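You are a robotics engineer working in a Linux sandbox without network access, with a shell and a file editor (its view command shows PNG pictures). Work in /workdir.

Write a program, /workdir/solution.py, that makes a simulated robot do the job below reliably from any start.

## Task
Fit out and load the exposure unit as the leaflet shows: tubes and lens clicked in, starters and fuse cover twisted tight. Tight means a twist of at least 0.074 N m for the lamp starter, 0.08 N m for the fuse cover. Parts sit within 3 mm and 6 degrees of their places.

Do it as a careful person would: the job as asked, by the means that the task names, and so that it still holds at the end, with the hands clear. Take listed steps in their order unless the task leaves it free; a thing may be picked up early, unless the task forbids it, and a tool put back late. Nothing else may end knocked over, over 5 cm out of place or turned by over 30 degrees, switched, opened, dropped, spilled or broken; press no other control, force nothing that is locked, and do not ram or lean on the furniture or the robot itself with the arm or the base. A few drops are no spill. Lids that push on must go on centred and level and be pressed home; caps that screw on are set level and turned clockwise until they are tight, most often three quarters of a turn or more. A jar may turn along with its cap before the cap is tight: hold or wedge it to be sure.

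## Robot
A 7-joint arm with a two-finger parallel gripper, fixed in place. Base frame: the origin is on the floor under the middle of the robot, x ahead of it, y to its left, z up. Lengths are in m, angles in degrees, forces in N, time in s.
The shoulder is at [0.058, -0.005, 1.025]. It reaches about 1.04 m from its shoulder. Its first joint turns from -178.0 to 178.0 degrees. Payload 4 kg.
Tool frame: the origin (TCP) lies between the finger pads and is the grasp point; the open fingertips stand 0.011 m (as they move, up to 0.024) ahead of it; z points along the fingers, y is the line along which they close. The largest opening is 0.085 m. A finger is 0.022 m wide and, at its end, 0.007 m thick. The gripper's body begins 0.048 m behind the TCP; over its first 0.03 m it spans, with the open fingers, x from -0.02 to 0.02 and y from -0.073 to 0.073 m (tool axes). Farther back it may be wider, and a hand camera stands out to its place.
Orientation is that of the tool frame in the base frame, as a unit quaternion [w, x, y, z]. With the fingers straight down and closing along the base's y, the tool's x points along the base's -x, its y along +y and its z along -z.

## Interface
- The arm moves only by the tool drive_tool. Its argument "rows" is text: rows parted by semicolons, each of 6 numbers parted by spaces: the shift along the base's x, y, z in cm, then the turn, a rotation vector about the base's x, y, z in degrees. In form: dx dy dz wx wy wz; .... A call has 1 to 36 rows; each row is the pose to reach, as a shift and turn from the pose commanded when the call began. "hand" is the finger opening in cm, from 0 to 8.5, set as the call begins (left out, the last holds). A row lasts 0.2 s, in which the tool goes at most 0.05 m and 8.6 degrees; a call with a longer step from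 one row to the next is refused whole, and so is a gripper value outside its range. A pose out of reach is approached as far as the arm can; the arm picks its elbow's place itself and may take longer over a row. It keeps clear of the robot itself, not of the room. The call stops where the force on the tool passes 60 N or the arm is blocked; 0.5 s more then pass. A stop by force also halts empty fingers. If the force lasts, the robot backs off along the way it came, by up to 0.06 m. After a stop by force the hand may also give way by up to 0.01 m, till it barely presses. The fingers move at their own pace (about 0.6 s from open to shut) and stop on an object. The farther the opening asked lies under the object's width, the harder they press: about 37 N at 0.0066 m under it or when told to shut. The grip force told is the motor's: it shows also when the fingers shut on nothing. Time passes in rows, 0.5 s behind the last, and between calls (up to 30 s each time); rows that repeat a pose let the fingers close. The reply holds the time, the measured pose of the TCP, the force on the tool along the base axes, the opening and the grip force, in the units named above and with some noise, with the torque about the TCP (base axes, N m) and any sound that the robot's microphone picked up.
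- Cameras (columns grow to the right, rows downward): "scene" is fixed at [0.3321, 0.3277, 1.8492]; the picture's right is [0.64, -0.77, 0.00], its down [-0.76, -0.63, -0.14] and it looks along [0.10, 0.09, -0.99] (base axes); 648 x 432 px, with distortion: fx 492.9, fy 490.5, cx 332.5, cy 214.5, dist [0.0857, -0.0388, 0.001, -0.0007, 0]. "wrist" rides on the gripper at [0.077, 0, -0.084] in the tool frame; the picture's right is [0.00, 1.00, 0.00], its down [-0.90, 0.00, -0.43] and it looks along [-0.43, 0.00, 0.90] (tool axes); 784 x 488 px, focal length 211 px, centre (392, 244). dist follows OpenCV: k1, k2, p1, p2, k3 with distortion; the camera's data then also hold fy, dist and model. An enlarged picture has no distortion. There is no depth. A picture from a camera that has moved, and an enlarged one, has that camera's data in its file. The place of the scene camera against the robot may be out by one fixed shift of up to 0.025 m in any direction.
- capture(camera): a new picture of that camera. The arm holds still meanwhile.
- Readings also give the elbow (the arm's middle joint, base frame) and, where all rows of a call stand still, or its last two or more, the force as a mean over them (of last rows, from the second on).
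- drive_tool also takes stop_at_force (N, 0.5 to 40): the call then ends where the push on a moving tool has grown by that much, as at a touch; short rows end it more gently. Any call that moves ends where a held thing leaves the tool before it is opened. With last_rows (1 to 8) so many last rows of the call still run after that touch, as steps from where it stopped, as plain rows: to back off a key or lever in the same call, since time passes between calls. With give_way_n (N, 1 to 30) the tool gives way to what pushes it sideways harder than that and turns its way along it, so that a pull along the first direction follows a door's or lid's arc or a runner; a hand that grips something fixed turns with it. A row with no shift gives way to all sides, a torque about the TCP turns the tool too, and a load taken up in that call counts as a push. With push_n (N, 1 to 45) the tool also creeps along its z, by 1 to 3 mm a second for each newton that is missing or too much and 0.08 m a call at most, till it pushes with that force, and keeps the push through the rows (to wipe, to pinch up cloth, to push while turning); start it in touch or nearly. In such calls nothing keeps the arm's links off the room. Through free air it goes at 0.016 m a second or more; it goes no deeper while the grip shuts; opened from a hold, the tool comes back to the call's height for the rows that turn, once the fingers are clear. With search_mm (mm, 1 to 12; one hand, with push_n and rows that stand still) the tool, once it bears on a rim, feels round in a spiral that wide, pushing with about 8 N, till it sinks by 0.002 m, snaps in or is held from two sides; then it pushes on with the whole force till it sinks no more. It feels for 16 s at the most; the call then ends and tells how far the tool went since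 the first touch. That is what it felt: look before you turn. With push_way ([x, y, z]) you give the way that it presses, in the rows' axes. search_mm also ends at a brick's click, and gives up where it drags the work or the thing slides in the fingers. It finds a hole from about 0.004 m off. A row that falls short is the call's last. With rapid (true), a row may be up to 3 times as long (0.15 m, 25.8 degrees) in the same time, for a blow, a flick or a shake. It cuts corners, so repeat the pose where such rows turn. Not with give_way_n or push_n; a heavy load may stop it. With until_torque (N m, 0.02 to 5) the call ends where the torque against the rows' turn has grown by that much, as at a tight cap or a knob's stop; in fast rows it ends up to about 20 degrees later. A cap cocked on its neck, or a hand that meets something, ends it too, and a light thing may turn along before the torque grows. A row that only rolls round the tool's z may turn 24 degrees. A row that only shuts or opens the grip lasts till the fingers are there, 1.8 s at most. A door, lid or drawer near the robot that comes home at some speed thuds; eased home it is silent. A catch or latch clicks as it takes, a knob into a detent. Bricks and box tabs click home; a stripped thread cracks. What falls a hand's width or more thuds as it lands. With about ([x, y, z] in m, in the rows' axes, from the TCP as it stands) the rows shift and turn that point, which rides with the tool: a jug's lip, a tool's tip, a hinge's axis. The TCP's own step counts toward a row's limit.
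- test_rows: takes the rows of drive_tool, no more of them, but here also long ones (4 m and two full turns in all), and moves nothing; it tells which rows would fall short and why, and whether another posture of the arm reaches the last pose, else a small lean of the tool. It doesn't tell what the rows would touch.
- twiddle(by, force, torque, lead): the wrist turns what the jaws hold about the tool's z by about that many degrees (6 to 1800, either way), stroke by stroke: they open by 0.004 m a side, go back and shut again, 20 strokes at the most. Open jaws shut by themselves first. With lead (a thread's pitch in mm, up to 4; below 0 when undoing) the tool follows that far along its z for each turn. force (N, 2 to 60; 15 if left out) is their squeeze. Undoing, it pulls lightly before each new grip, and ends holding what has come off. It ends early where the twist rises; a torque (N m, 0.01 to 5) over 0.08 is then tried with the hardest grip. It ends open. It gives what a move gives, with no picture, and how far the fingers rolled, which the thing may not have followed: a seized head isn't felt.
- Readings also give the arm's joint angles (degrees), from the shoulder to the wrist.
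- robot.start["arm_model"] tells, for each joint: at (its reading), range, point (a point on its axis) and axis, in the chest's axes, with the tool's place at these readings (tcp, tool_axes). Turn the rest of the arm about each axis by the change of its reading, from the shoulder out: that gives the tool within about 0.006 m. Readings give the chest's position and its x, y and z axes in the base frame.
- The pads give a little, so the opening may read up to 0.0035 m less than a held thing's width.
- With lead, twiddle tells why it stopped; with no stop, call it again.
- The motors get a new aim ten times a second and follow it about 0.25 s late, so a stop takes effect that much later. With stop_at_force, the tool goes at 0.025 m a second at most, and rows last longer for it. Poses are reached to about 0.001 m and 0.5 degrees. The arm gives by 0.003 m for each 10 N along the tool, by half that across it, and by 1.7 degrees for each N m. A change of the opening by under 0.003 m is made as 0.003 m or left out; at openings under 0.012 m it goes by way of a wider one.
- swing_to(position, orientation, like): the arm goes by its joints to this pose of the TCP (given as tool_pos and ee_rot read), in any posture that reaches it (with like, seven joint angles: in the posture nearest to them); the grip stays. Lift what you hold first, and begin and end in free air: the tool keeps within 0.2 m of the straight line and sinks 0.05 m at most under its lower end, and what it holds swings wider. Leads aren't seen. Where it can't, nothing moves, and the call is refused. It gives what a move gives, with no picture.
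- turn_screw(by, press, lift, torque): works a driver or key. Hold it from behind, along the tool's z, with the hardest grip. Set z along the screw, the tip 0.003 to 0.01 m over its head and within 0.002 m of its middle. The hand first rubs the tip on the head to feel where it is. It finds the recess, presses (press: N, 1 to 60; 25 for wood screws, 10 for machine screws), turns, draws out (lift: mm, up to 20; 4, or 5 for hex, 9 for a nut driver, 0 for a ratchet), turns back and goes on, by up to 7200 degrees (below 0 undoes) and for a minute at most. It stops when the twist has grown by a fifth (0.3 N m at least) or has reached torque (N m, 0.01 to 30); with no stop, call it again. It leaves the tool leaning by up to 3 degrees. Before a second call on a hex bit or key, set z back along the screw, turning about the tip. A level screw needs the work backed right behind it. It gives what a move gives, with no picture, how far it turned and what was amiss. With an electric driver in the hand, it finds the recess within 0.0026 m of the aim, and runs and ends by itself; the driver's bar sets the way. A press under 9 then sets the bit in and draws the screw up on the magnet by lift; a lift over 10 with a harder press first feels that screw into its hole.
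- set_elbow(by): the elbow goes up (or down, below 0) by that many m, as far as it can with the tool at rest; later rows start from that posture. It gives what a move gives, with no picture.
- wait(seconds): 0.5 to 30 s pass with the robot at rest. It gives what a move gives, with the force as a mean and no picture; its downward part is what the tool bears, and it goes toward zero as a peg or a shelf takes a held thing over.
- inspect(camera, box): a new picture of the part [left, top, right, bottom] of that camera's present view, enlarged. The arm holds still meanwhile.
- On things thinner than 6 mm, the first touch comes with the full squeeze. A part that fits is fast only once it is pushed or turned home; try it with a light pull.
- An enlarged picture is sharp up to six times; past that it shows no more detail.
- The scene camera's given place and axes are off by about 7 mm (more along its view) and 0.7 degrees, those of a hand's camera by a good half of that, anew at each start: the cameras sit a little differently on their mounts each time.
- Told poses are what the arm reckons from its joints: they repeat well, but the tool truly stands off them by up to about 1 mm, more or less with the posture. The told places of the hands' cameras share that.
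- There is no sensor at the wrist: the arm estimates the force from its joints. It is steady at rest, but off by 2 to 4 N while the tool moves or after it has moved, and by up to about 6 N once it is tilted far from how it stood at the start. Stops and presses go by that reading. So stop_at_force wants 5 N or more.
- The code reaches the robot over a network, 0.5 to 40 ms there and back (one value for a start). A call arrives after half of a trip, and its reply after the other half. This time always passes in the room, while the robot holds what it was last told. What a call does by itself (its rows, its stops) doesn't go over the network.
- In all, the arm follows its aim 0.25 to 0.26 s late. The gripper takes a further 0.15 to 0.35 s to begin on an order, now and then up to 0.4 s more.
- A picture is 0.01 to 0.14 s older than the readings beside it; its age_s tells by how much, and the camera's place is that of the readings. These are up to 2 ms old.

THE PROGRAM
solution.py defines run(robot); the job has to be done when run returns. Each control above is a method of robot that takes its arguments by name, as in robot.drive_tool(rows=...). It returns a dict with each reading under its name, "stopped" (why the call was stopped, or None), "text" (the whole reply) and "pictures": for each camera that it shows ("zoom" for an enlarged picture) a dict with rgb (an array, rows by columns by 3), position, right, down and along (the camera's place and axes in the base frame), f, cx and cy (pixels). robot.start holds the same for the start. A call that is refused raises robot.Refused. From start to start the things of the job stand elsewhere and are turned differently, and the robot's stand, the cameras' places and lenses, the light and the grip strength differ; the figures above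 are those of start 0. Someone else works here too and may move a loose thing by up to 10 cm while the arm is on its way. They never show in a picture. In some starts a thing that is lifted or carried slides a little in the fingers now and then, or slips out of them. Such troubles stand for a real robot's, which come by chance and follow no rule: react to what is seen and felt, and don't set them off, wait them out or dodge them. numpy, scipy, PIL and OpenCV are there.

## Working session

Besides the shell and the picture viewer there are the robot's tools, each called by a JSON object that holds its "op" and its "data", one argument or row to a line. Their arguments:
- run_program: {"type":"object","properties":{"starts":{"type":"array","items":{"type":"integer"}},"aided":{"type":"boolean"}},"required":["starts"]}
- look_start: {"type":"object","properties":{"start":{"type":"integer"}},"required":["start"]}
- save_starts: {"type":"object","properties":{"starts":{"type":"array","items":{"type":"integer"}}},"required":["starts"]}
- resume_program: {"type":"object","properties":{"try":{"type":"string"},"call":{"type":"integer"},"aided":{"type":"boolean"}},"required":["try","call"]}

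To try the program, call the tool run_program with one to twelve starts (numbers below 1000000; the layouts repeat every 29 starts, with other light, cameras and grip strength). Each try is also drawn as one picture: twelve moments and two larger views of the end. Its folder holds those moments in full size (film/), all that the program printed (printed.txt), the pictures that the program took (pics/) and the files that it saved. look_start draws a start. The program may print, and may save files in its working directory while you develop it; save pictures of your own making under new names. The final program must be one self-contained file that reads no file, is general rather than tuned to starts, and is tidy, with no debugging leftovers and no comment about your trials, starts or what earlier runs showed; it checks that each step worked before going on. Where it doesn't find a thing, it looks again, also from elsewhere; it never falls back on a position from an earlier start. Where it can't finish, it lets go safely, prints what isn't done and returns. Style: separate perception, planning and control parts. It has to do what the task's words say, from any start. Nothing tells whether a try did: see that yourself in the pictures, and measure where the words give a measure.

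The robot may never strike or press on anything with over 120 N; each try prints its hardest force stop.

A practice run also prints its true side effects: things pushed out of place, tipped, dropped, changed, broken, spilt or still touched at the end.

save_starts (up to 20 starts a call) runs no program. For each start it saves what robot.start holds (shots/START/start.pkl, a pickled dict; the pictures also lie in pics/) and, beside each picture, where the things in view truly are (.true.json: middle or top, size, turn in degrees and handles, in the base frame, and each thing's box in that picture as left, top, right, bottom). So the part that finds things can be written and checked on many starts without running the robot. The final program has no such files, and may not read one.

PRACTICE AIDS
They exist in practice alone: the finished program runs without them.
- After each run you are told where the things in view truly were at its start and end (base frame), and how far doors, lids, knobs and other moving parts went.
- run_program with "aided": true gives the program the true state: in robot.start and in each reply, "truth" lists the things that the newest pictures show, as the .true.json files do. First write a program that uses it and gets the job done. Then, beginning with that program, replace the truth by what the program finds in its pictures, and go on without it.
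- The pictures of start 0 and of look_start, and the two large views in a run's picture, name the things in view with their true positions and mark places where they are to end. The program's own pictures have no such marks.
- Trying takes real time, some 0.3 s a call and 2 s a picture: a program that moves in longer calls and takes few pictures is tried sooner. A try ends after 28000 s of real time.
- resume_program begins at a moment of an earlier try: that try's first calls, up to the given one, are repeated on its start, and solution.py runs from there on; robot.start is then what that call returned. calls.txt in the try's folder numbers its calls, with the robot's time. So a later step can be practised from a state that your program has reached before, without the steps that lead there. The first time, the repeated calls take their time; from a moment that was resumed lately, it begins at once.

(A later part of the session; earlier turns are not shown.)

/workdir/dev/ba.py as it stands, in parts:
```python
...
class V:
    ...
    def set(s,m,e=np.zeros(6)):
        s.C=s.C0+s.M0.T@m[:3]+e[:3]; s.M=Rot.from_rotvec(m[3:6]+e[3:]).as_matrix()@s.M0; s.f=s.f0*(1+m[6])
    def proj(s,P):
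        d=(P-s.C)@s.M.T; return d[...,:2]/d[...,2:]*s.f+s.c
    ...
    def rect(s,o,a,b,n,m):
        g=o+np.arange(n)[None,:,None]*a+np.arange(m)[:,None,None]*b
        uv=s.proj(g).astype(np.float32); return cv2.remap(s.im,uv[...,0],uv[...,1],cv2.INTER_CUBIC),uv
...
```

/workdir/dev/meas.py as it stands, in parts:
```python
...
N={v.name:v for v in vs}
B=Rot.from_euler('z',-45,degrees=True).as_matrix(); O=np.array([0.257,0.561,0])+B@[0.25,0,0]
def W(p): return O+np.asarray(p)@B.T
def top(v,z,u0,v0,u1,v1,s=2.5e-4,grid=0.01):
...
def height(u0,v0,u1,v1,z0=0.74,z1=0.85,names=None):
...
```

View /workdir/tmp/a.png

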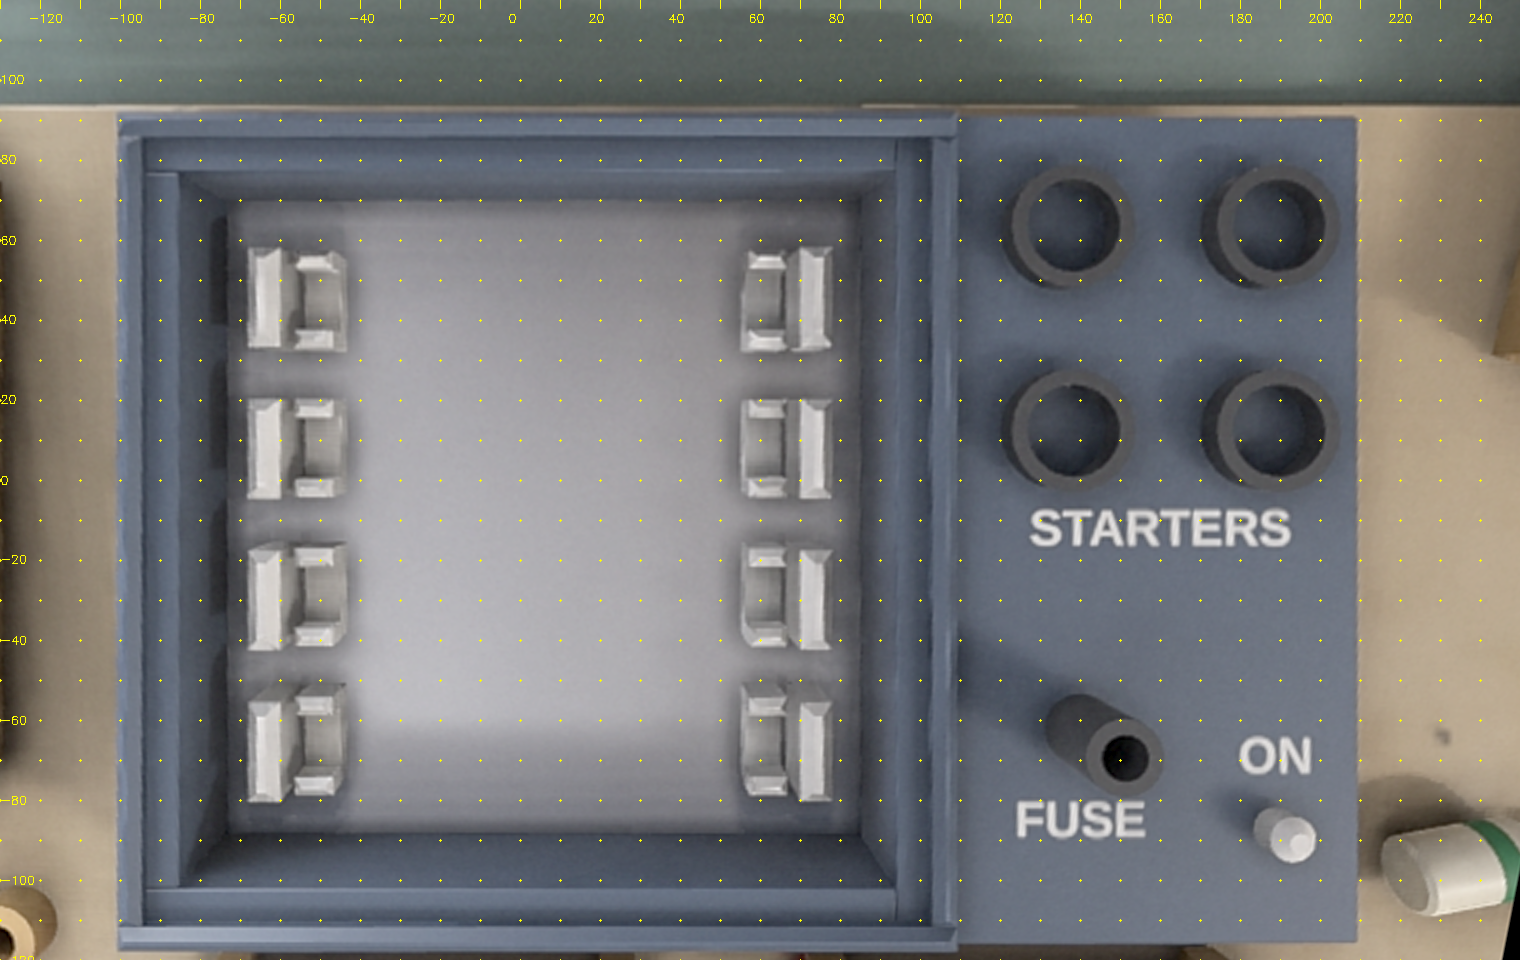

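```bash
cd /workdir; cat > tmp/h.py <<'E'
import sys; sys.path.insert(0,'dev')
from meas import *
print('text',height(0.125,-0.018,0.195,-0.005,0.78,0.82))
print('socket',height(0.120,0.047,0.153,0.079,0.79,0.82))
print('post',height(0.128,-0.072,0.148,-0.052,0.81,0.84))
print('stub',height(0.182,-0.093,0.194,-0.081,0.79,0.83))
print('stop',height(0.072,-0.046,0.085,-0.018,0.76,0.80))
print('sun',height(-0.28,-0.03,-0.22,0.03,0.75,0.79))
print('holder',height(-0.125,-0.145,-0.095,-0.11,0.75,0.79))
def side(v,o,a,b,n,m,s=2e-4):
    r,_=v.rect(W(o),B@a*s,B@b*s,int(n/s),int(m/s)); return (255*(r/255.)**0.6).astype(np.uint8)
a=top(N['018'],0.777,-0.09,-0.09,0.10,0.08,s=2.5e-4)
b=top(N['062'],0.752,-0.42,-0.28,-0.04,0.12,s=6e-4)
cv2.imwrite('tmp/a.png',np.hstack([a[:666],b[:666]]))
E
python3 tmp/h.py
```

```text
text [0.9367 0.8005]
socket [0.6165 0.808 ]
post [0.6957 0.824 ]
stub [0.8197 0.807 ]
stop [0.4847 0.785 ]
sun [0.7155 0.763 ]
holder [0.049  0.7545]
```

```bash
cd /workdir; cat > dev/fitdim.py <<'E'
import sys; sys.path.insert(0,'dev')
from meas import *
def circ(u,v,z,r,n=48):
    a=np.arange(n)*2*np.pi/n; return np.c_[u+r*np.cos(a),v+r*np.sin(a),np.full(n,z)],np.c_[-np.sin(a),np.cos(a),0*a]
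def seg(a,b,n=30):
    a,b=np.array(a,float),np.array(b,float); t=np.linspace(0,1,n)[:,None]; return a+(b-a)*t,np.tile((b-a)/np.linalg.norm(b-a),(n,1))
def fit(model,p,views=None,ranges=(8,5,3,3),show=None,W=W):
    keys=list(p); x=np.array([p[k] for k in keys],float); x0=x.copy()
    def ev(x):
        L=model(dict(zip(keys,x))); return W(np.vstack([l[0] for l in L])*1e-3),np.vstack([l[1] for l in L])@B.T
    for rg in ranges:
        P,T=ev(x); obs=[]
        for v in views or vs:
            if not hasattr(v,'L'): v.L=cv2.GaussianBlur(np.log(v.im.astype(np.float32)+15),(0,0),0.7)
            q=v.proj(P); t=v.proj(P+T*1e-4)-q; t/=np.linalg.norm(t,axis=1,keepdims=True); n=np.c_[-t[:,1],t[:,0]]
            ok=(q>12).all(1)&(q<[772,476]).all(1)&((P-v.C)@v.M[2]>0)
            if ok.sum()<5: continue
            s=np.arange(-rg-1,rg+1.1,0.5); g=0
            for k in (-2,-1,0,1,2):
                uv=(q[:,None]+n[:,None]*s[None,:,None]+t[:,None]*k).astype(np.float32); g=g+cv2.remap(v.L,uv[...,0],uv[...,1],cv2.INTER_LINEAR)/5
            g=np.linalg.norm(g[:,2:]-g[:,:-2],axis=2); s=s[1:-1]; i=np.clip((g*np.exp(-0.5*(s/rg)**2)).argmax(1),1,len(s)-2); j=np.arange(len(i))
            a,b,c=g[j,i-1],g[j,i],g[j,i+1]; ok&=(b>=a)&(b>=c)&(b>0.04)
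            d=s[i]+0.25*(a-c)/np.minimum(a-2*b+c,-1e-6)
            obs.append((v,ok,n[ok],(q+n*d[:,None])[ok]))
        def res(x):
            P,_=ev(x); return np.concatenate([((v.proj(P[ok])-q)*n).sum(1) for v,ok,n,q in obs]+[(x-x0)*0.3])
        x=least_squares(res,x,loss='cauchy',f_scale=max(0.5,rg/6)).x
    print({k:round(float(a),2) for k,a in zip(keys,x)},'med %.2f'%np.median(abs(res(x))))
    return dict(zip(keys,x))
def overlay(L,names,out,k=1.0,W=W):
    P=W(np.vstack([l[0] for l in L])*1e-3); ims=[]
    for n in names:
        v=N[n]; im=cv2.resize((255*(v.im/255.)**0.6).astype(np.uint8),None,fx=k,fy=k,interpolation=cv2.INTER_CUBIC)
        for q in (v.proj(P)+0.5)*k-0.5:
            if abs(q).max()<3000: cv2.circle(im,(int(q[0]*16),int(q[1]*16)),8,(0,255,255),-1,cv2.LINE_AA,4)
        ims.append(im)
    cv2.imwrite(out,np.vstack([np.hstack(ims[i:i+2]) for i in range(0,len(ims),2)]))
E
cat > tmp/h.py <<'E'
import sys; sys.path.insert(0,'dev')
from fitdim import *
L=[]
def run(m,p,**k):
    p=fit(m,p,**k); L.extend(m(p)); return p
for u,v in [(134,11),(134,60),(183,11),(183,60)]:
    run(lambda p:[circ(p['u'],p['v'],p['z'],p['ri']),circ(p['u'],p['v'],p['z'],p['ro'])],dict(u=u,v=v,z=808,ri=11.4,ro=15))
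run(lambda p:[circ(p['u'],p['v'],p['z'],p['ri']),circ(p['u'],p['v'],p['z'],p['ro'])],dict(u=138,v=-62,z=824,ri=5.4,ro=8.6))
run(lambda p:[circ(p['u'],p['v'],p['z'],p['ro']),circ(p['u'],p['v'],p['z2'],p['r2'])],dict(u=188,v=-87,z=808,ro=6,z2=811,r2=3))
run(lambda p:[seg([p['u'],-110,p['z']],[p['u'],85,p['z']])],dict(u=209,z=800))
run(lambda p:[seg([115,p['v'],p['z']],[205,p['v'],p['z']])],dict(v=-115,z=800))
run(lambda p:[seg([115,p['v'],p['z']],[205,p['v'],p['z']])],dict(v=91,z=800))
for u,z in [(-99,805),(-93,805),(-86,800),(94,800),(102,805),(107,805)]:
    run(lambda p:[seg([p['u'],-95,p['z']],[p['u'],70,p['z']])],dict(u=u,z=z),ranges=(4,3,2))
for v,z in [(-115,805),(-109,805),(-102,800),(77,800),(85,805),(91,805)]:
    run(lambda p:[seg([-80,p['v'],p['z']],[90,p['v'],p['z']])],dict(v=v,z=z),ranges=(4,3,2))
overlay(L,['016','047','052','028'],'tmp/a.png',1.2)
E
python3 tmp/h.py
```

```text
{'u': 134.98, 'v': 12.54, 'z': 807.75, 'ri': 11.21, 'ro': 14.92} med 0.12
{'u': 133.35, 'v': 61.24, 'z': 807.5, 'ri': 13.01, 'ro': 13.01} med 0.46
{'u': 182.9, 'v': 11.92, 'z': 807.68, 'ri': 13.04, 'ro': 13.08} med 0.48
{'u': 183.0, 'v': 61.26, 'z': 807.75, 'ri': 12.99, 'ro': 13.05} med 0.46
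{'u': 139.96, 'v': -62.28, 'z': 823.79, 'ri': 5.31, 'ro': 8.93} med 0.18
{'u': 188.85, 'v': -87.23, 'z': 806.93, 'ro': 5.53, 'z2': 806.93, 'r2': 5.53} med 0.08
{'u': 209.7, 'z': 799.25} med 0.07
{'v': -116.05, 'z': 799.36} med 0.19
{'v': 91.41, 'z': 799.05} med 0.15
{'u': -99.4, 'z': 803.55} med 0.23
{'u': -93.43, 'z': 803.15} med 0.13
{'u': -85.61, 'z': 799.24} med 0.21
{'u': 94.1, 'z': 799.24} med 0.29
{'u': 102.0, 'z': 803.22} med 0.08
{'u': 108.11, 'z': 803.2} med 0.10
{'v': -116.28, 'z': 803.23} med 0.16
{'v': -110.13, 'z': 803.0} med 0.11
{'v': -102.27, 'z': 799.08} med 0.24
{'v': 77.52, 'z': 798.9} med 0.21
{'v': 85.29, 'z': 803.1} med 0.12
{'v': 90.9, 'z': 803.9} med 0.28
```

View /workdir/tmp/a.png

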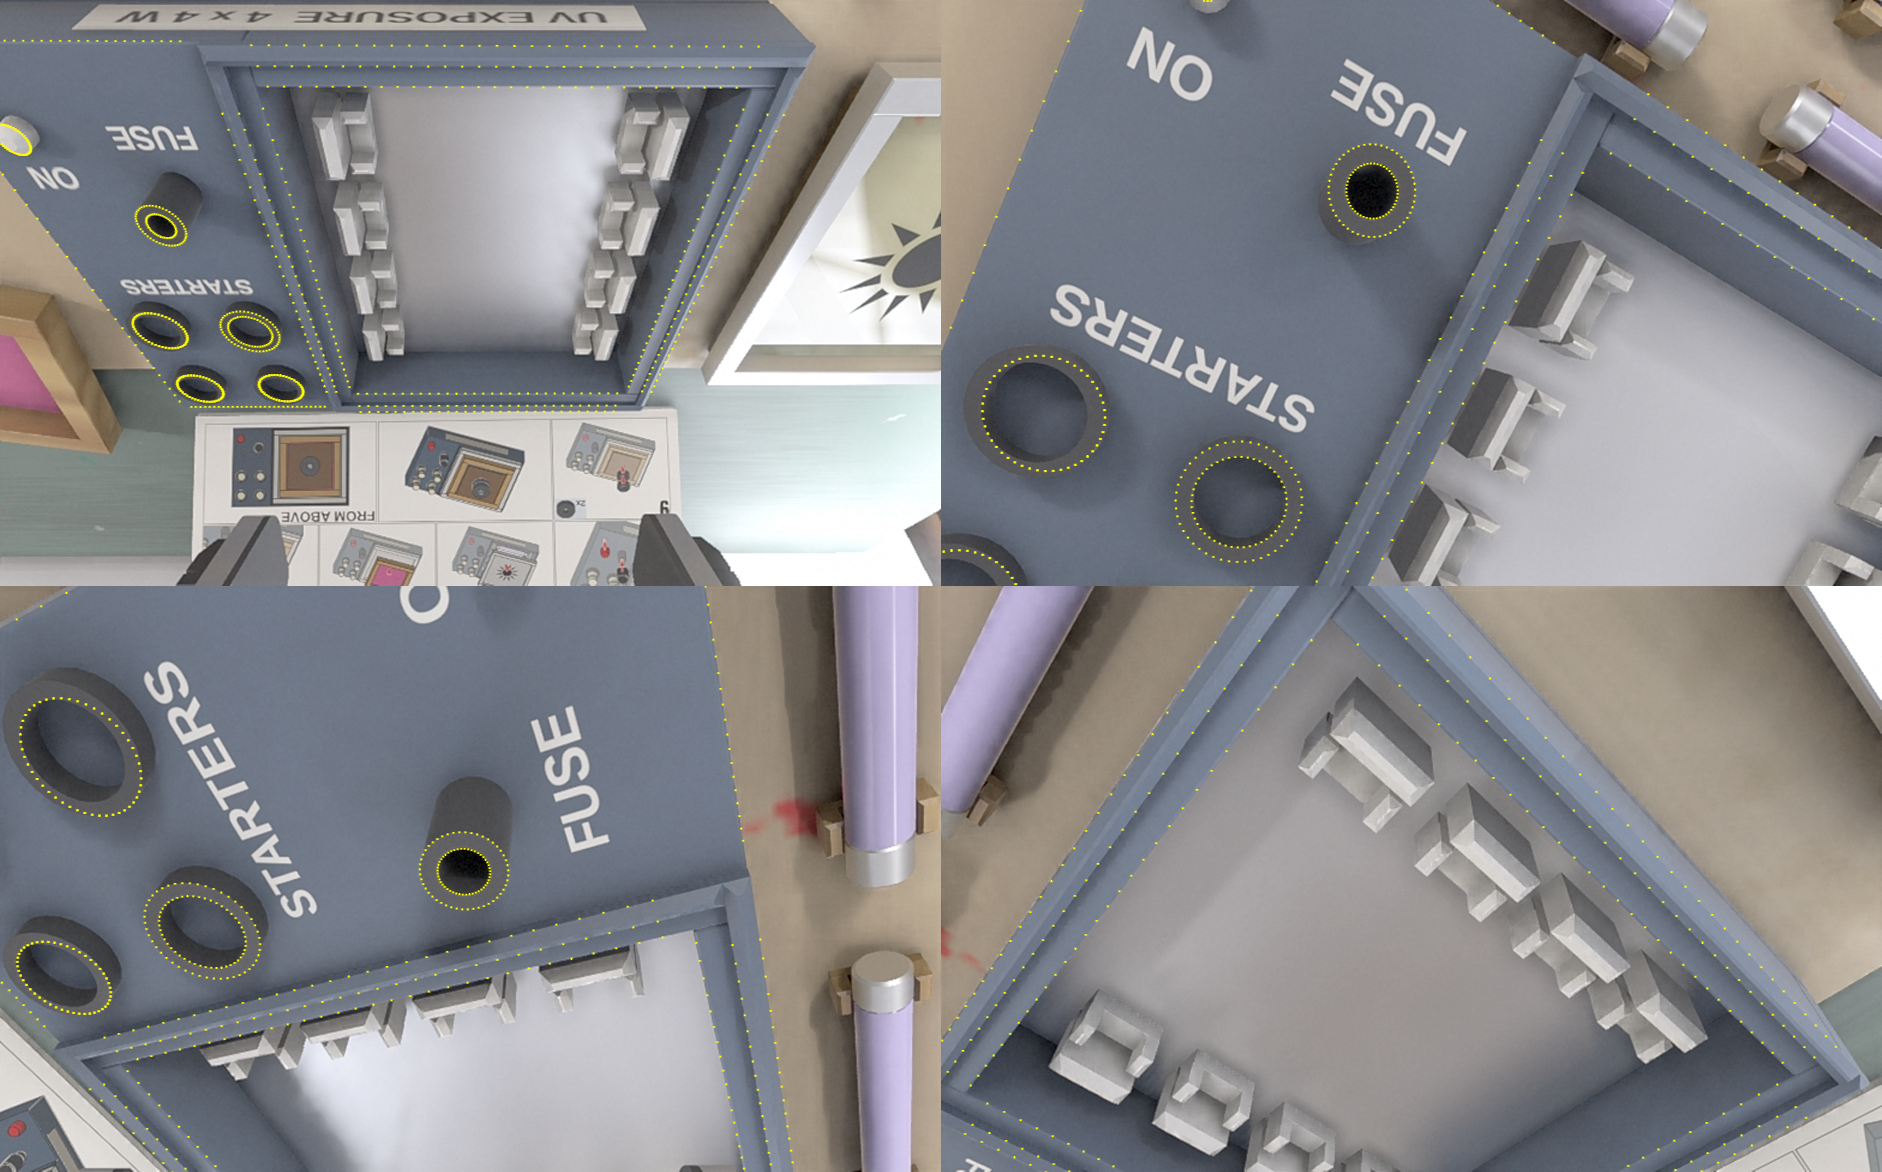

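```bash
cd /workdir; sed -i 's/+B@\[0.25,0,0\]/+B@[0.2543,-0.0124,0]/' dev/meas.py; cat > tmp/h.py <<'E'
import sys; sys.path.insert(0,'dev')
from fitdim import *
L=[]
def run(m,p,**k):
    p=fit(m,p,**k); L.extend(m(p)); return p
for u,v in [(130.7,25),(130.7,75),(180.7,25),(180.7,75)]:
    run(lambda p:[circ(p['u'],p['v'],p['z'],p['ri']),circ(p['u'],p['v'],p['z'],p['ro'])],dict(u=u,v=v,z=807.7,ri=11.2,ro=15),ranges=(4,3,2))
run(lambda p:[circ(p['u'],p['v'],p['z'],p['ro'])],dict(u=185.5,v=-75,z=807,ro=5.5),ranges=(4,3,2))
for v in (-60,-20,20,60):
  for s in (-1,1):
    run(lambda p:[seg([p['u'],p['v']-9,p['z']],[p['u'],p['v']+9,p['z']],8)]+[seg([s*70.5,p['v']+k*p['h'],p['z']-4],[s*75,p['v']+k*p['h'],p['z']-4],4) for k in (-1,1)],dict(u=s*77,v=v,z=782,h=13.5),ranges=(6,3,2))
def g(im): return im
a=top(N['026'],0.780,-0.09,-0.085,-0.04,-0.0,s=1e-4,grid=0.005)
def side(v,u,z0=0.755,z1=0.795,v0=-0.085,v1=0.0,s=1e-4):
    r,_=v.rect(W([u,v0,z1]),B[:,1]*s,np.array([0,0,-s]),int(round((v1-v0)/s)),int(round((z1-z0)/s))); r=(255*(r/255.)**0.7).astype(np.uint8)
    for i in range(0,r.shape[1],50):
        for j in range(0,r.shape[0],50): cv2.circle(r,(i,j),1,(0,255,255),-1)
    return r
b=np.vstack([side(N['028'],0.058),side(N['045'],-0.058)]); b=np.pad(b,((0,a.shape[0]-b.shape[0]),(0,0),(0,0)))
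cv2.imwrite('tmp/a.png',np.hstack([a,b]))
c=[top(N[n],0.752,u0,-0.30,u0+0.45,0.13,s=7.2e-4,grid=0.02) for n,u0 in (('062',-0.45),('073',-0.15))]
v=V('runs/006_start8/pics/078_zoom.png'); v.set(x[:7]); c.append(top(v,0.752,0.2,-0.30,0.65,0.13,s=7.2e-4,grid=0.02))
cv2.imwrite('tmp/b.png',np.hstack([i[:,:624] for i in c]))
E
python3 tmp/h.py
```

```text
{'u': 130.68, 'v': 24.93, 'z': 807.75, 'ri': 11.21, 'ro': 14.92} med 0.11
{'u': 130.67, 'v': 74.85, 'z': 807.73, 'ri': 11.16, 'ro': 14.91} med 0.11
{'u': 180.53, 'v': 24.93, 'z': 807.84, 'ri': 11.21, 'ro': 14.91} med 0.12
{'u': 180.53, 'v': 74.81, 'z': 807.83, 'ri': 11.16, 'ro': 14.92} med 0.13
{'u': 184.55, 'v': -74.83, 'z': 806.93, 'ro': 5.53} med 0.08
{'u': -77.01, 'v': -60.07, 'z': 784.98, 'h': 13.43} med 0.15
{'u': 76.95, 'v': -60.08, 'z': 784.98, 'h': 13.48} med 0.14
{'u': -77.0, 'v': -19.83, 'z': 785.02, 'h': 13.35} med 0.19
{'u': 76.34, 'v': -19.94, 'z': 782.84, 'h': 13.38} med 0.40
{'u': -76.96, 'v': 20.2, 'z': 785.05, 'h': 13.33} med 0.21
{'u': 76.93, 'v': 20.48, 'z': 784.85, 'h': 13.22} med 0.23
{'u': -76.98, 'v': 60.42, 'z': 785.03, 'h': 12.77} med 0.22
{'u': 77.01, 'v': 60.84, 'z': 784.96, 'h': 13.19} med 0.26
```

View /workdir/tmp/a.png

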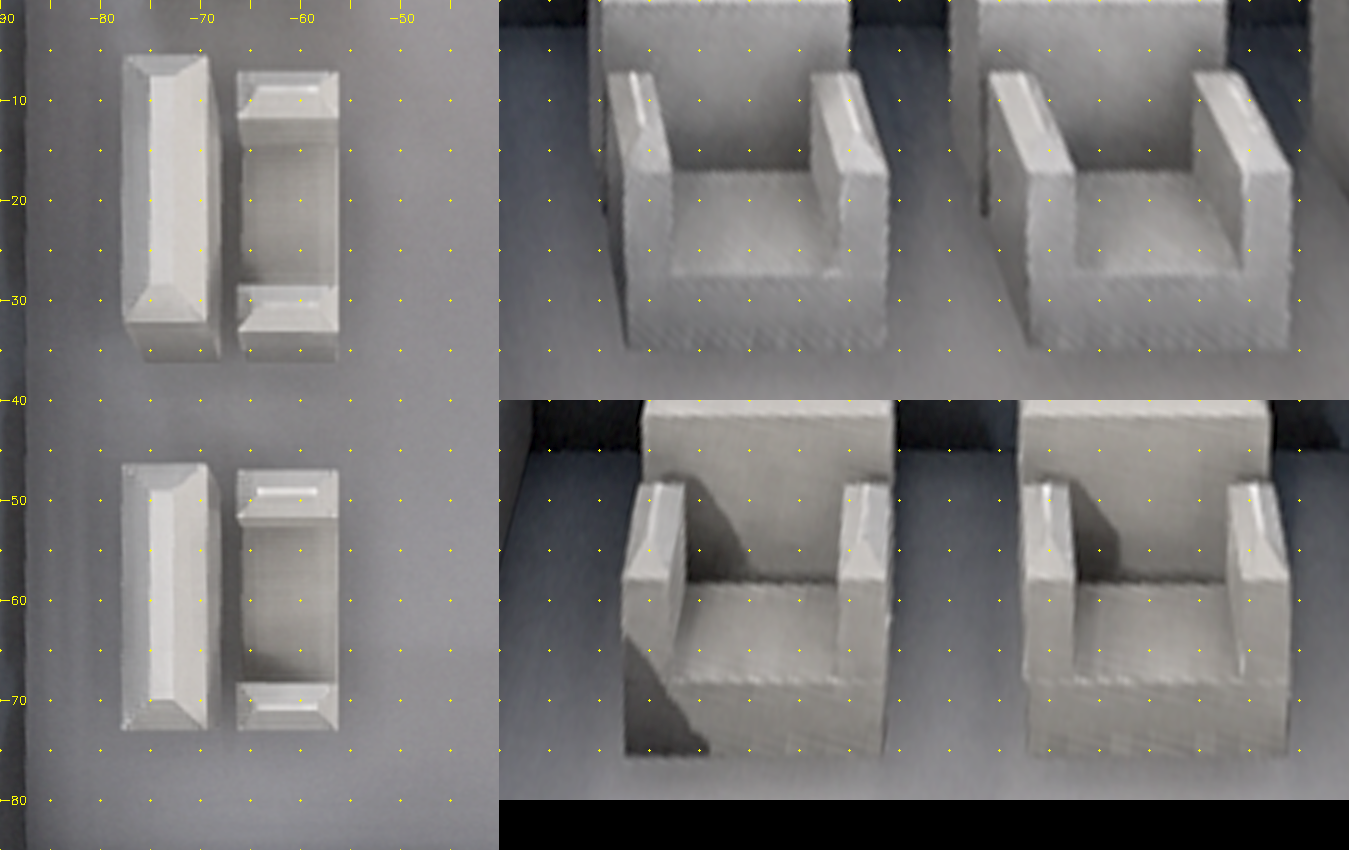

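View /workdir/tmp/b.png

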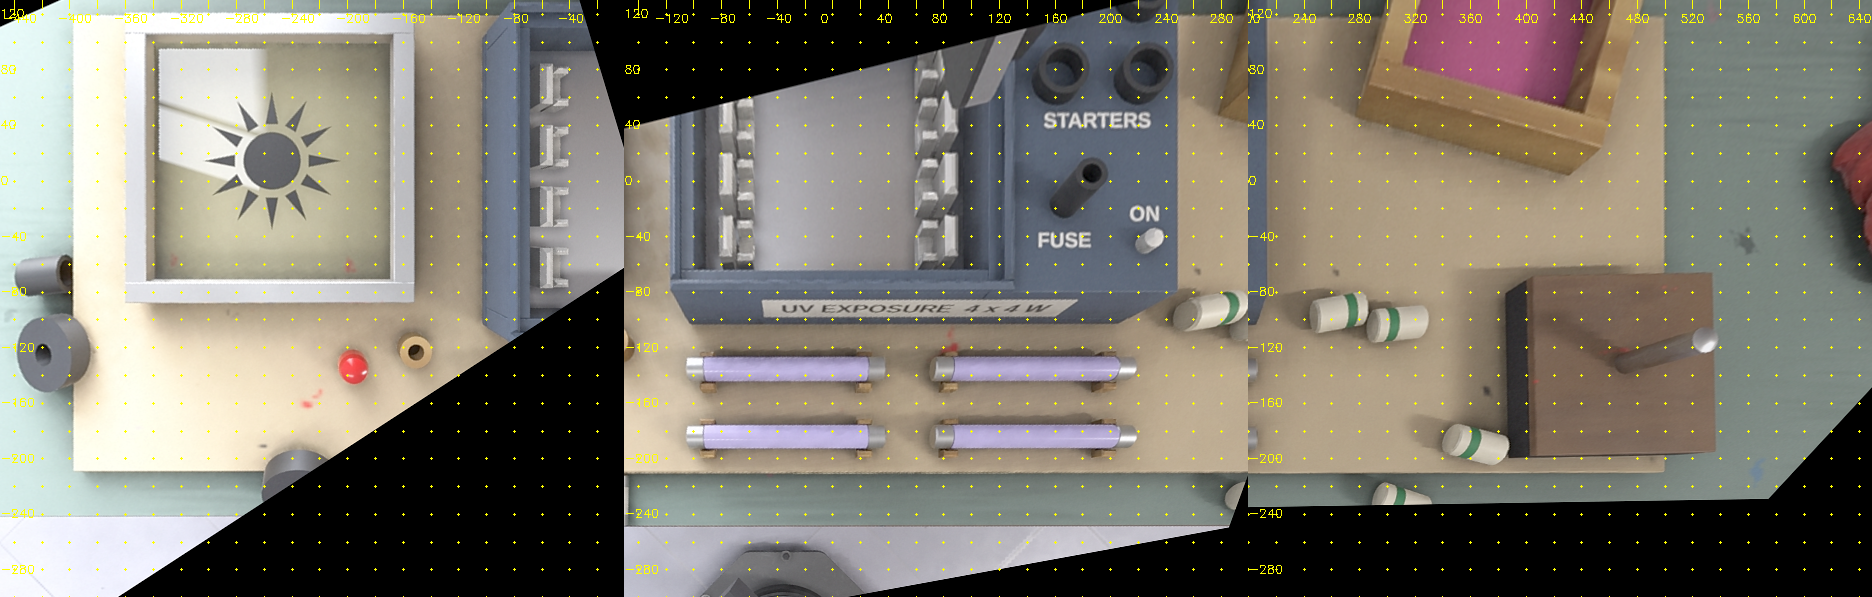

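```bash
cd /workdir
cat > dev/lib1.py <<'E'
import numpy as np, cv2, json, time
from scipy.spatial.transform import Rotation as Rot
def rz(a): return Rot.from_euler('z',a,degrees=True).as_matrix()
def rv(v): return Rot.from_rotvec(np.radians(v)).as_matrix()
def ry(a): return rv([0,a,0])
DOWN=np.diag([-1.,1.,-1.]); Z=np.array([0,0,1.])
def quat2R(q): return Rot.from_quat([q[1],q[2],q[3],q[0]]).as_matrix()
def tool(head,tilt=0): return rz(head)@rv([0,-tilt,0])@DOWN
def tip(w): return .011+np.sqrt(.0575**2-(.037-(.085-w)/2)**2)-.044
S=np.array([0.06,0,1.025]); L1,L2,L3=0.4208,0.3143,0.3095
def ik(p,R):
    d=p-R[:,2]*L3-S; D=np.linalg.norm(d); n=d/D
    if D>L1+L2-0.002: return None
    a=(L1*L1-L2*L2+D*D)/(2*D); h=np.sqrt(L1*L1-a*a); up=Z-n*n[2]; up/=np.linalg.norm(up); sd=np.cross(up,n); best=None
    for ps in np.radians(np.arange(-80,81,10)):
        e=a*n+h*(up*np.cos(ps)+sd*np.sin(ps)); q1=np.degrees(np.arctan2(e[1],e[0])); q2=np.degrees(np.arccos(e[2]/L1))
        A=rz(q1)@ry(q2); f=A.T@(d-e)/L2; q3=-np.degrees(np.arctan2(f[1],f[0])); q4=np.degrees(np.arccos(f[2]))
        A=A@rz(-q3)@ry(q4); g=A.T@R[:,2]; q5=-np.degrees(np.arctan2(g[1],g[0])); q6=np.degrees(np.arccos(g[2]))
        A=A@rz(-q5)@ry(q6); x=A.T@R[:,0]; q7=(-np.degrees(np.arctan2(x[1],x[0]))+360)%360-180
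        q=np.array([q1,q2,q3,q4,q5,q6,q7]); c=ps*ps+(np.maximum(abs(q)-np.array([175,126,175,145,175,117,175])+20,0)**2).sum()/200
        if best is None or c<best[0]: best=(c,q)
    return best[1]
class Arm:
    def __init__(s,robot):
        s.r=robot; s.take(robot.start); s.truth=robot.start.get('truth')
    def take(s,r):
        s.last=r
        if 'tool_pos' in r:
            s.p=np.array(r['tool_pos']); s.R=quat2R(r['ee_rot']); s.F=np.array(r['wrist_force']); s.T=np.array(r['wrist_torque']); s.w=r['gripper_width']; s.q=np.array(r['joint angles'])
        extra=[l for l in r['text'].split('\n') if l.split(':')[0] not in ('t','tool_pos','ee_rot','wrist_force','wrist_torque','gripper_width','gripper_force','joint angles','elbow','chest position','chest axes','joints allow a turn about the tool\'s z of')]
        if extra: print('   >>',extra,r['stopped'],[k for k in r if k not in robot_keys])
        return r
    def drive(s,rows,**k):
        return s.take(s.r.drive_tool(rows='; '.join(' '.join('%.3f'%x for x in q) for q in rows),**k))
    def rel(s,d,w=(0,0,0),step=0.04,astep=8.,hold=0,**k):
        d=np.array(d,float); w=np.array(w,float)
        n=int(min(36-hold,max(1,np.ceil(np.linalg.norm(d)/step),np.ceil(np.linalg.norm(w)/astep))))
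        rows=[np.r_[d*100,w]*(i+1)/n for i in range(n)]
        return s.drive(rows+[rows[-1]]*hold,**k)
    def go(s,p,R=None,**k):
        R=s.R if R is None else R
        return s.rel(np.array(p)-s.p,np.degrees(Rot.from_matrix(R@s.R.T).as_rotvec()),**k)
    def fine(s,p,R):
        for i in range(4):
            s.go(p,R); e=np.linalg.norm(s.p-p); a=np.degrees(Rot.from_matrix(R@s.R.T).magnitude())
            if e<3e-4 and a<0.2: break
        print('   fine',i,round(e*1e3,2),round(a,2))
    def swing(s,p,R):
        q=ik(np.array(p),R); x=Rot.from_matrix(R).as_quat(); t=s.last.get('t')
        s.take(s.r.swing_to(position=[float(a) for a in p],orientation=[float(x[3]),float(x[0]),float(x[1]),float(x[2])],like=[float(a) for a in q]))
        print('   swing',q.round(),s.q,((s.p-p)*1e3).round(1),round(s.last['t']-t,1))
    def grip(s,cm,**k): return s.drive([np.zeros(6)],hand=cm,**k)
    def state(s,tag=''):
        print(tag,'t',s.last.get('t'),'p',s.p.round(4),'F',s.F,'T',s.T,'w',s.w,'g',s.last.get('gripper_force'))
    def proj(s,P):
        C=s.p+s.R@[0.077,0,-0.084]; d=s.R.T@(np.array(P)-C)
        z=d@[-0.431,0,0.9023]
        return 392+211.2*d[1]/z,244+211.2*(d@[-0.9023,0,-0.431])/z
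    def zoom(s,P,k=6):
        u,v=s.proj(P); w,h=784/k,488/k
        l=min(max(u-w/2,0),784-w); t=min(max(v-h/2,0),488-h)
        r=s.r.inspect(camera='wrist',box=[l,t,l+w,t+h]); s.truth=r.get('truth'); return r
    def near(s,name,P,k=3):
        s.zoom(P,k); l=things(s.truth,name); t=min(l,key=lambda t:np.linalg.norm(np.array(t['centre'])-P)) if l else None
        print('   truth',t); return t
robot_keys=['stopped', 'text', 't', 'tool_pos', 'ee_rot', 'wrist_force', 'wrist_torque', 'gripper_width', 'gripper_force', 'joint angles', 'elbow', 'chest position', 'chest axes', 'truth', 'pictures',"joints allow a turn about the tool's z of"]
def things(tr,name): return [t for t in tr if t['name']==name]
E
cat > dev/p3.py <<'E'
def run(robot):
    A=Arm(robot); tr=A.truth
    t=things(tr,'glass top')[0]; B=rz(t['yaw']); y0=t['yaw']; O=np.r_[(np.array(t['centre'])+B@[0.2543,-0.0124,0])[:2],0]
    W=lambda u,v,z: O+B@[u,v,z]
    print(ik(A.p,A.R),A.q)
    for tb,v in list(zip(things(tr,'lamp tube'),(0.06,0.02,-0.02,-0.06)))[:2]:
        c=np.array(tb['centre']); R=tool(y0)
        A.swing(c+0.17*Z,R); A.go(c+0.06*Z,R,hand=3.2); c=np.array(A.near('lamp tube',c)['centre'])
        A.fine(c+0.015*Z,R); A.grip(0); A.state('grip'); A.rel(0.1*Z); A.state('lift'); A.near('lamp tube',A.p+A.R[:,2]*0.015,2.5)
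        s=W(0,v,0.776+0.015); A.go(s+0.09*Z,R); A.fine(s+0.025*Z,R); A.state('hover'); A.near('lamp tube',A.p+A.R[:,2]*0.015,2.5)
        A.rel(-0.03*Z,stop_at_force=6,step=0.003); A.state('touch')
        for i in range(6):
            A.rel(-0.0015*Z,hold=2); A.state('press')
        A.rel(0.008*Z); A.state('relief'); A.grip(2.6); A.state('open'); A.rel(0.08*Z); A.state('up'); A.near('lamp tube',s,2)
E
cat dev/lib1.py dev/p3.py > solution.py
```

```text
(no output)
```

{"op": "run_program", "data": {
  "starts": [8],
  "aided": true
}}

```text
start 8: the program ran to its end; ended at 53 s after 54 calls; force stops 1, the hardest at 72 N; side effects: none; picture: runs/007_start8/film.png
truly, at the start (base frame, m): ring weight middle [0.108, 0.386, 0.758], turned 170.0 degrees; ring weight middle [0.051, 0.577, 0.756], turned -110.0 degrees; cartridge fuse middle [0.155, 0.32, 0.745], turned -46.0 degrees; glass top middle [0.257, 0.561, 0.768], turned -45.0 degrees; coated screen middle [0.765, 0.18, 0.765], turned 119.0 degrees; pressure pad middle [0.642, -0.04, 0.789], turned 136.0 degrees; lamp tube middle [0.305, 0.298, 0.764], turned -45.0 degrees; lamp tube middle [0.425, 0.178, 0.764], turned -45.0 degrees; lamp tube middle [0.272, 0.265, 0.764], turned -45.0 degrees; lamp tube middle [0.392, 0.145, 0.764], turned -45.0 degrees; lamp starter middle [0.542, 0.118, 0.763], turned 56.0 degrees; lamp starter middle [0.544, -0.014, 0.763], turned 30.0 degrees; lamp starter middle [0.566, 0.083, 0.763], turned 48.0 degrees; lamp starter middle [0.483, -0.011, 0.75], turned -153.0 degrees; fuse cover middle [0.085, 0.62, 0.754], turned -129.0 degrees; pilot lens middle [0.195, 0.419, 0.762], turned 116.0 degrees
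truly, at the end (base frame, m): ring weight middle [0.108, 0.386, 0.758], turned 170.0 degrees; cartridge fuse middle [0.155, 0.32, 0.745], turned -46.0 degrees; glass top middle [0.257, 0.562, 0.768], turned -45.0 degrees; coated screen middle [0.765, 0.18, 0.765], turned 119.0 degrees; pressure pad middle [0.642, -0.04, 0.789], turned 136.0 degrees; lamp tube middle [0.471, 0.415, 0.778], turned -45.0 degrees; lamp tube middle [0.442, 0.387, 0.778], turned -45.0 degrees; lamp tube middle [0.272, 0.265, 0.764], turned -45.0 degrees; lamp tube middle [0.392, 0.145, 0.764], turned -45.0 degrees; lamp starter middle [0.544, 0.12, 0.763], turned 56.0 degrees; lamp starter middle [0.546, -0.013, 0.763], turned 30.0 degrees; lamp starter middle [0.567, 0.085, 0.763], turned 50.0 degrees; lamp starter middle [0.483, -0.011, 0.75], turned -153.0 degrees; lamp case middle [0.464, 0.337, 0.788], turned -45.0 degrees; lamp board middle [0.432, 0.305, 0.753], turned -45.0 degrees; exposure leaflet middle [0.656, 0.543, 0.873], turned -44.0 degrees
 9, 'foot_top_z': [0.791, 0.81]}
   >> ['stops so far: 1, the hardest at 72 N', "stopped in row 10: the force on the tool changed by as much as was asked; the commanded pose now lies on the row's line, as far along as the tool got"] stopped in row 10: the force on the tool changed by as much as was asked; the commanded pose now lies on the row's line, as far along as the tool got ['stops so far', 'stopped in row 10']
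touch t 42.6 p [0.4429 0.3869 0.7933] F [0.6 0.2 0.6] T [-0.23  0.13  0.1 ] w 0.0155 g 33.0
   >> ['mean force: [0.77, -0.1, 2.74]', 'stops so far: 1, the hardest at 72 N'] None ['mean force', 'stops so far']
press t 43.7 p [0.4429 0.3869 0.7933] F [ 1.  -0.1  4.1] T [-0.05  0.43  0.11] w 0.0155 g 32.8
   >> ['mean force: [0.11, -1.11, 6.55]', 'stops so far: 1, the hardest at 72 N'] None ['mean force', 'stops so far']
press t 44.8 p [0.4429 0.3869 0.7932] F [ 0.1 -1.   6.7] T [-0.27  0.24 -0.02] w 0.0155 g 33.1
   >> ['mean force: [-0.32, -1.55, 8.33]', 'stops so far: 1, the hardest at 72 N'] None ['mean force', 'stops so far']
press t 45.9 p [0.4429 0.3869 0.7932] F [-0.3 -1.5  8.4] T [-0.23  0.29 -0.01] w 0.0155 g 32.7
   >> ['mean force: [-1.23, -2.42, 11.72]', 'stops so far: 1, the hardest at 72 N'] None ['mean force', 'stops so far']
press t 47.0 p [0.4429 0.3869 0.7932] F [-1.1 -2.6 11.7] T [-0.22  0.35  0.  ] w 0.0155 g 32.4
   >> ['mean force: [-1.64, -2.86, 13.46]', 'stops so far: 1, the hardest at 72 N'] None ['mean force', 'stops so far']
press t 48.1 p [0.4429 0.3869 0.7932] F [-1.6 -2.9 13.4] T [-0.28  0.32  0.  ] w 0.0155 g 32.7
   >> ['mean force: [-2.52, -3.79, 16.87]', 'heard: snap', 'stops so far: 1, the hardest at 72 N'] None ['mean force', 'heard', 'stops so far']
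press t 49.3 p [0.4429 0.3869 0.7932] F [-2.3 -4.  16.9] T [-0.13  0.49  0.1 ] w 0.0155 g 33.1
   >> ['stops so far: 1, the hardest at 72 N'] None ['stops so far']
relief t 50.0 p [0.4417 0.387  0.7936] F [0.4 1.3 3.2] T [-0.17  0.28  0.  ] w 0.0155 g 32.9
   >> ['mean force: [0.19, 0.38, 1.44]', 'stops so far: 1, the hardest at 72 N'] None ['mean force', 'stops so far']
open t 51.1 p [0.4426 0.3868 0.7928] F [ 0.  -1.2 -0.6] T [0.   0.06 0.02] w 0.0264 g 0.0
   >> ['stops so far: 1, the hardest at 72 N'] None ['stops so far']
up t 52.7 p [0.4427 0.3866 0.8711] F [ 0.3 -0.2  0.2] T [-0.02  0.04 -0.02] w 0.0264 g 0.1
   truth {'name': 'lamp tube', 'centre': [0.442, 0.387, 0.778], 'size': [0.136, 0.016, 0.016], 'yaw': -45.0, 'tilt': 9, 'foot_top_z': [0.769, 0.787]}
```

```bash
cd /workdir; cat $(ls -d runs/* | tail -1)/printed.txt | cut -c1-220 | head -36
```

```text
[ 9.12396767e+01  1.61404681e+01  8.21863660e-15  9.17999885e+01
 -2.40149239e-15  7.20595434e+01  8.87603233e+01] [90.5 16.1 -0.8 91.8  0.2 72.1 88.7]
   swing [ 51.  18.   0. 107.  -0.  55.  84.] [ 50.7  17.7   0.5 107.7  -0.2  54.4  84.8] [-0.3 -0.7  0.1] 2.5
   truth {'name': 'lamp tube', 'centre': [0.305, 0.298, 0.764], 'size': [0.136, 0.016, 0.016], 'yaw': -45.0, 'tilt': 4, 'foot_top_z': [0.755, 0.773]}
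   >> ['stops so far: 1, the hardest at 72 N', 'stopped in row 1: the force on the tool passed its limit at 72 N (the readings are from after the stop); the commanded pose is now the measured one'] stopped in row 1: the 
   fine 3 8.28 2.54
   >> ['mean force: [-1.04, -2.68, 2.17]', 'stops so far: 1, the hardest at 72 N'] None ['mean force', 'stops so far']
grip t 8.6 p [0.305  0.298  0.7846] F [-1.  -2.8  1.2] T [-0.19  0.42  0.1 ] w 0.0161 g 33.1
   >> ['stops so far: 1, the hardest at 72 N'] None ['stops so far']
lift t 9.8 p [0.3066 0.3    0.8863] F [ 0.1 -0.4 -1.3] T [-0.18  0.03  0.04] w 0.0161 g 33.1
   truth {'name': 'lamp tube', 'centre': [0.307, 0.3, 0.866], 'size': [0.136, 0.016, 0.016], 'yaw': -45.0, 'tilt': 0, 'foot_top_z': [0.858, 0.874]}
   >> ['stops so far: 1, the hardest at 72 N'] None ['stops so far']
   >> ['stops so far: 1, the hardest at 72 N'] None ['stops so far']
   >> ['stops so far: 1, the hardest at 72 N'] None ['stops so far']
   >> ['stops so far: 1, the hardest at 72 N'] None ['stops so far']
   >> ['stops so far: 1, the hardest at 72 N'] None ['stops so far']
   fine 3 0.64 0.27
hover t 14.6 p [0.4701 0.4147 0.8165] F [-0.6  0.  -1.1] T [-0.15 -0.11  0.02] w 0.0161 g 32.4
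   truth {'name': 'lamp tube', 'centre': [0.47, 0.415, 0.796], 'size': [0.136, 0.016, 0.016], 'yaw': -45.0, 'tilt': 1, 'foot_top_z': [0.787, 0.804]}
   >> ['stops so far: 1, the hardest at 72 N', "stopped in row 8: the force on the tool changed by as much as was asked; the commanded pose now lies on the row's line, as far along as the tool got"] stopped in row 8: the
touch t 16.8 p [0.4707 0.4153 0.7987] F [-0.6 -0.3  1.5] T [-0.02 -0.01 -0.07] w 0.0161 g 32.9
   >> ['mean force: [-0.75, -0.56, 3.18]', 'stops so far: 1, the hardest at 72 N'] None ['mean force', 'stops so far']
press t 17.9 p [0.4708 0.4153 0.7986] F [-0.3 -0.6  3.5] T [ 0.08  0.19 -0.09] w 0.0161 g 33.3
   >> ['mean force: [-1.56, -1.19, 6.74]', 'stops so far: 1, the hardest at 72 N'] None ['mean force', 'stops so far']
press t 19.0 p [0.4708 0.4154 0.7986] F [-1.6 -1.1  6.7] T [-0.1   0.07 -0.02] w 0.0161 g 32.6
   >> ['mean force: [-1.98, -1.72, 8.34]', 'stops so far: 1, the hardest at 72 N'] None ['mean force', 'stops so far']
press t 20.1 p [0.4708 0.4154 0.7986] F [-2.  -1.6  8.3] T [-0.09  0.1   0.  ] w 0.0161 g 33.6
   >> ['mean force: [-2.81, -2.56, 11.52]', 'stops so far: 1, the hardest at 72 N'] None ['mean force', 'stops so far']
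press t 21.2 p [0.4708 0.4154 0.7986] F [-2.8 -2.7 11.6] T [-0.09  0.15  0.  ] w 0.0161 g 32.8
   >> ['mean force: [-3.24, -3.05, 13.09]', 'stops so far: 1, the hardest at 72 N'] None ['mean force', 'stops so far']
press t 22.3 p [0.4708 0.4154 0.7986] F [-3.3 -3.1 13.2] T [-0.13  0.1  -0.02] w 0.0161 g 32.7
   >> ['mean force: [-3.49, -2.51, 15.91]', 'stops so far: 1, the hardest at 72 N'] None ['mean force', 'stops so far']
press t 23.4 p [0.4708 0.4154 0.7986] F [-3.5 -2.5 15.9] T [-0.15  0.12 -0.01] w 0.0161 g 32.6
   >> ['stops so far: 1, the hardest at 72 N'] None ['stops so far']
relief t 24.1 p [0.4705 0.4148 0.7986] F [-0.7  0.   3.5] T [-0.1   0.02  0.03] w 0.0161 g 33.1
   >> ['mean force: [-0.31, 0.08, 1.38]', 'stops so far: 1, the hardest at 72 N'] None ['mean force', 'stops so far']
```

```bash
cd /workdir; python3 - <<'E'
s=open('dev/lib1.py').read()
s=s.replace("""'chest axes','joints allow a turn about the tool\\'s z of')]""","""'chest axes','joints allow a turn about the tool\\'s z of','mean force','stops so far')]""").replace("print('   >>',extra,r['stopped'],[k for k in r if k not in robot_keys])","print('   >>',extra)").replace("print('   truth',t); return t","print('   truth',t and (t['centre'],t['yaw'],t['tilt'])); return t").replace("range(4):","range(3):")
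open('dev/lib1.py','w').write(s)
E
cat > dev/p4.py <<'E'
def run(robot):
    A=Arm(robot); tr=A.truth
    t=things(tr,'glass top')[0]; B=rz(t['yaw']); y0=t['yaw']; O=np.r_[(np.array(t['centre'])+B@[0.2543,-0.0124,0])[:2],0]
    W=lambda u,v,z: O+B@[u,v,z]
    def pick(name,c,R,w,dz):
        A.swing(c+0.2*Z,R); A.go(c+0.07*Z,R,hand=w); c=np.array(A.near(name,c,5)['centre'])
        A.fine(c+dz*Z,R); A.grip(0); A.state('grip'); A.rel(0.13*Z); A.state('lift')
    def put(name,s,R,dz):
        A.go(s+0.13*Z,R); A.fine(s+(dz+0.018)*Z,R); A.state('hover'); A.near(name,s+0.01*Z,4)
        A.rel(-0.03*Z,stop_at_force=6,step=0.003); A.state('touch'); A.near(name,s,4)
    R=tool(y0-90)
    st=[t for t in things(tr,'lamp starter') if t['tilt']<5]
    pick('lamp starter',np.array(st[0]['centre']),R,3.6,0.024); s=W(0.131,0.025,0.817); put('lamp starter',s,R,0.024)
    for i in range(3):
        A.take(robot.twiddle(by=180,lead=1,torque=0.1)); A.state('tw'); A.near('lamp starter',s,4)
    A.rel(0.1*Z)
    pick('lamp starter',np.array(st[1]['centre']),R,3.6,0.024); s=W(0.181,0.025,0.817); R=tool(y0-40); put('lamp starter',s,R,0.024)
    for i in range(12):
        A.rel([0,0,0],[0,0,-15],astep=3,until_torque=0.1,hold=2); A.state('turn %d'%A.q[6])
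    A.near('lamp starter',s,4); A.grip(3.2); A.rel(0.1*Z); A.near('lamp starter',s,4)
E
cat dev/lib1.py dev/p4.py > solution.py
```

```text
(no output)
```

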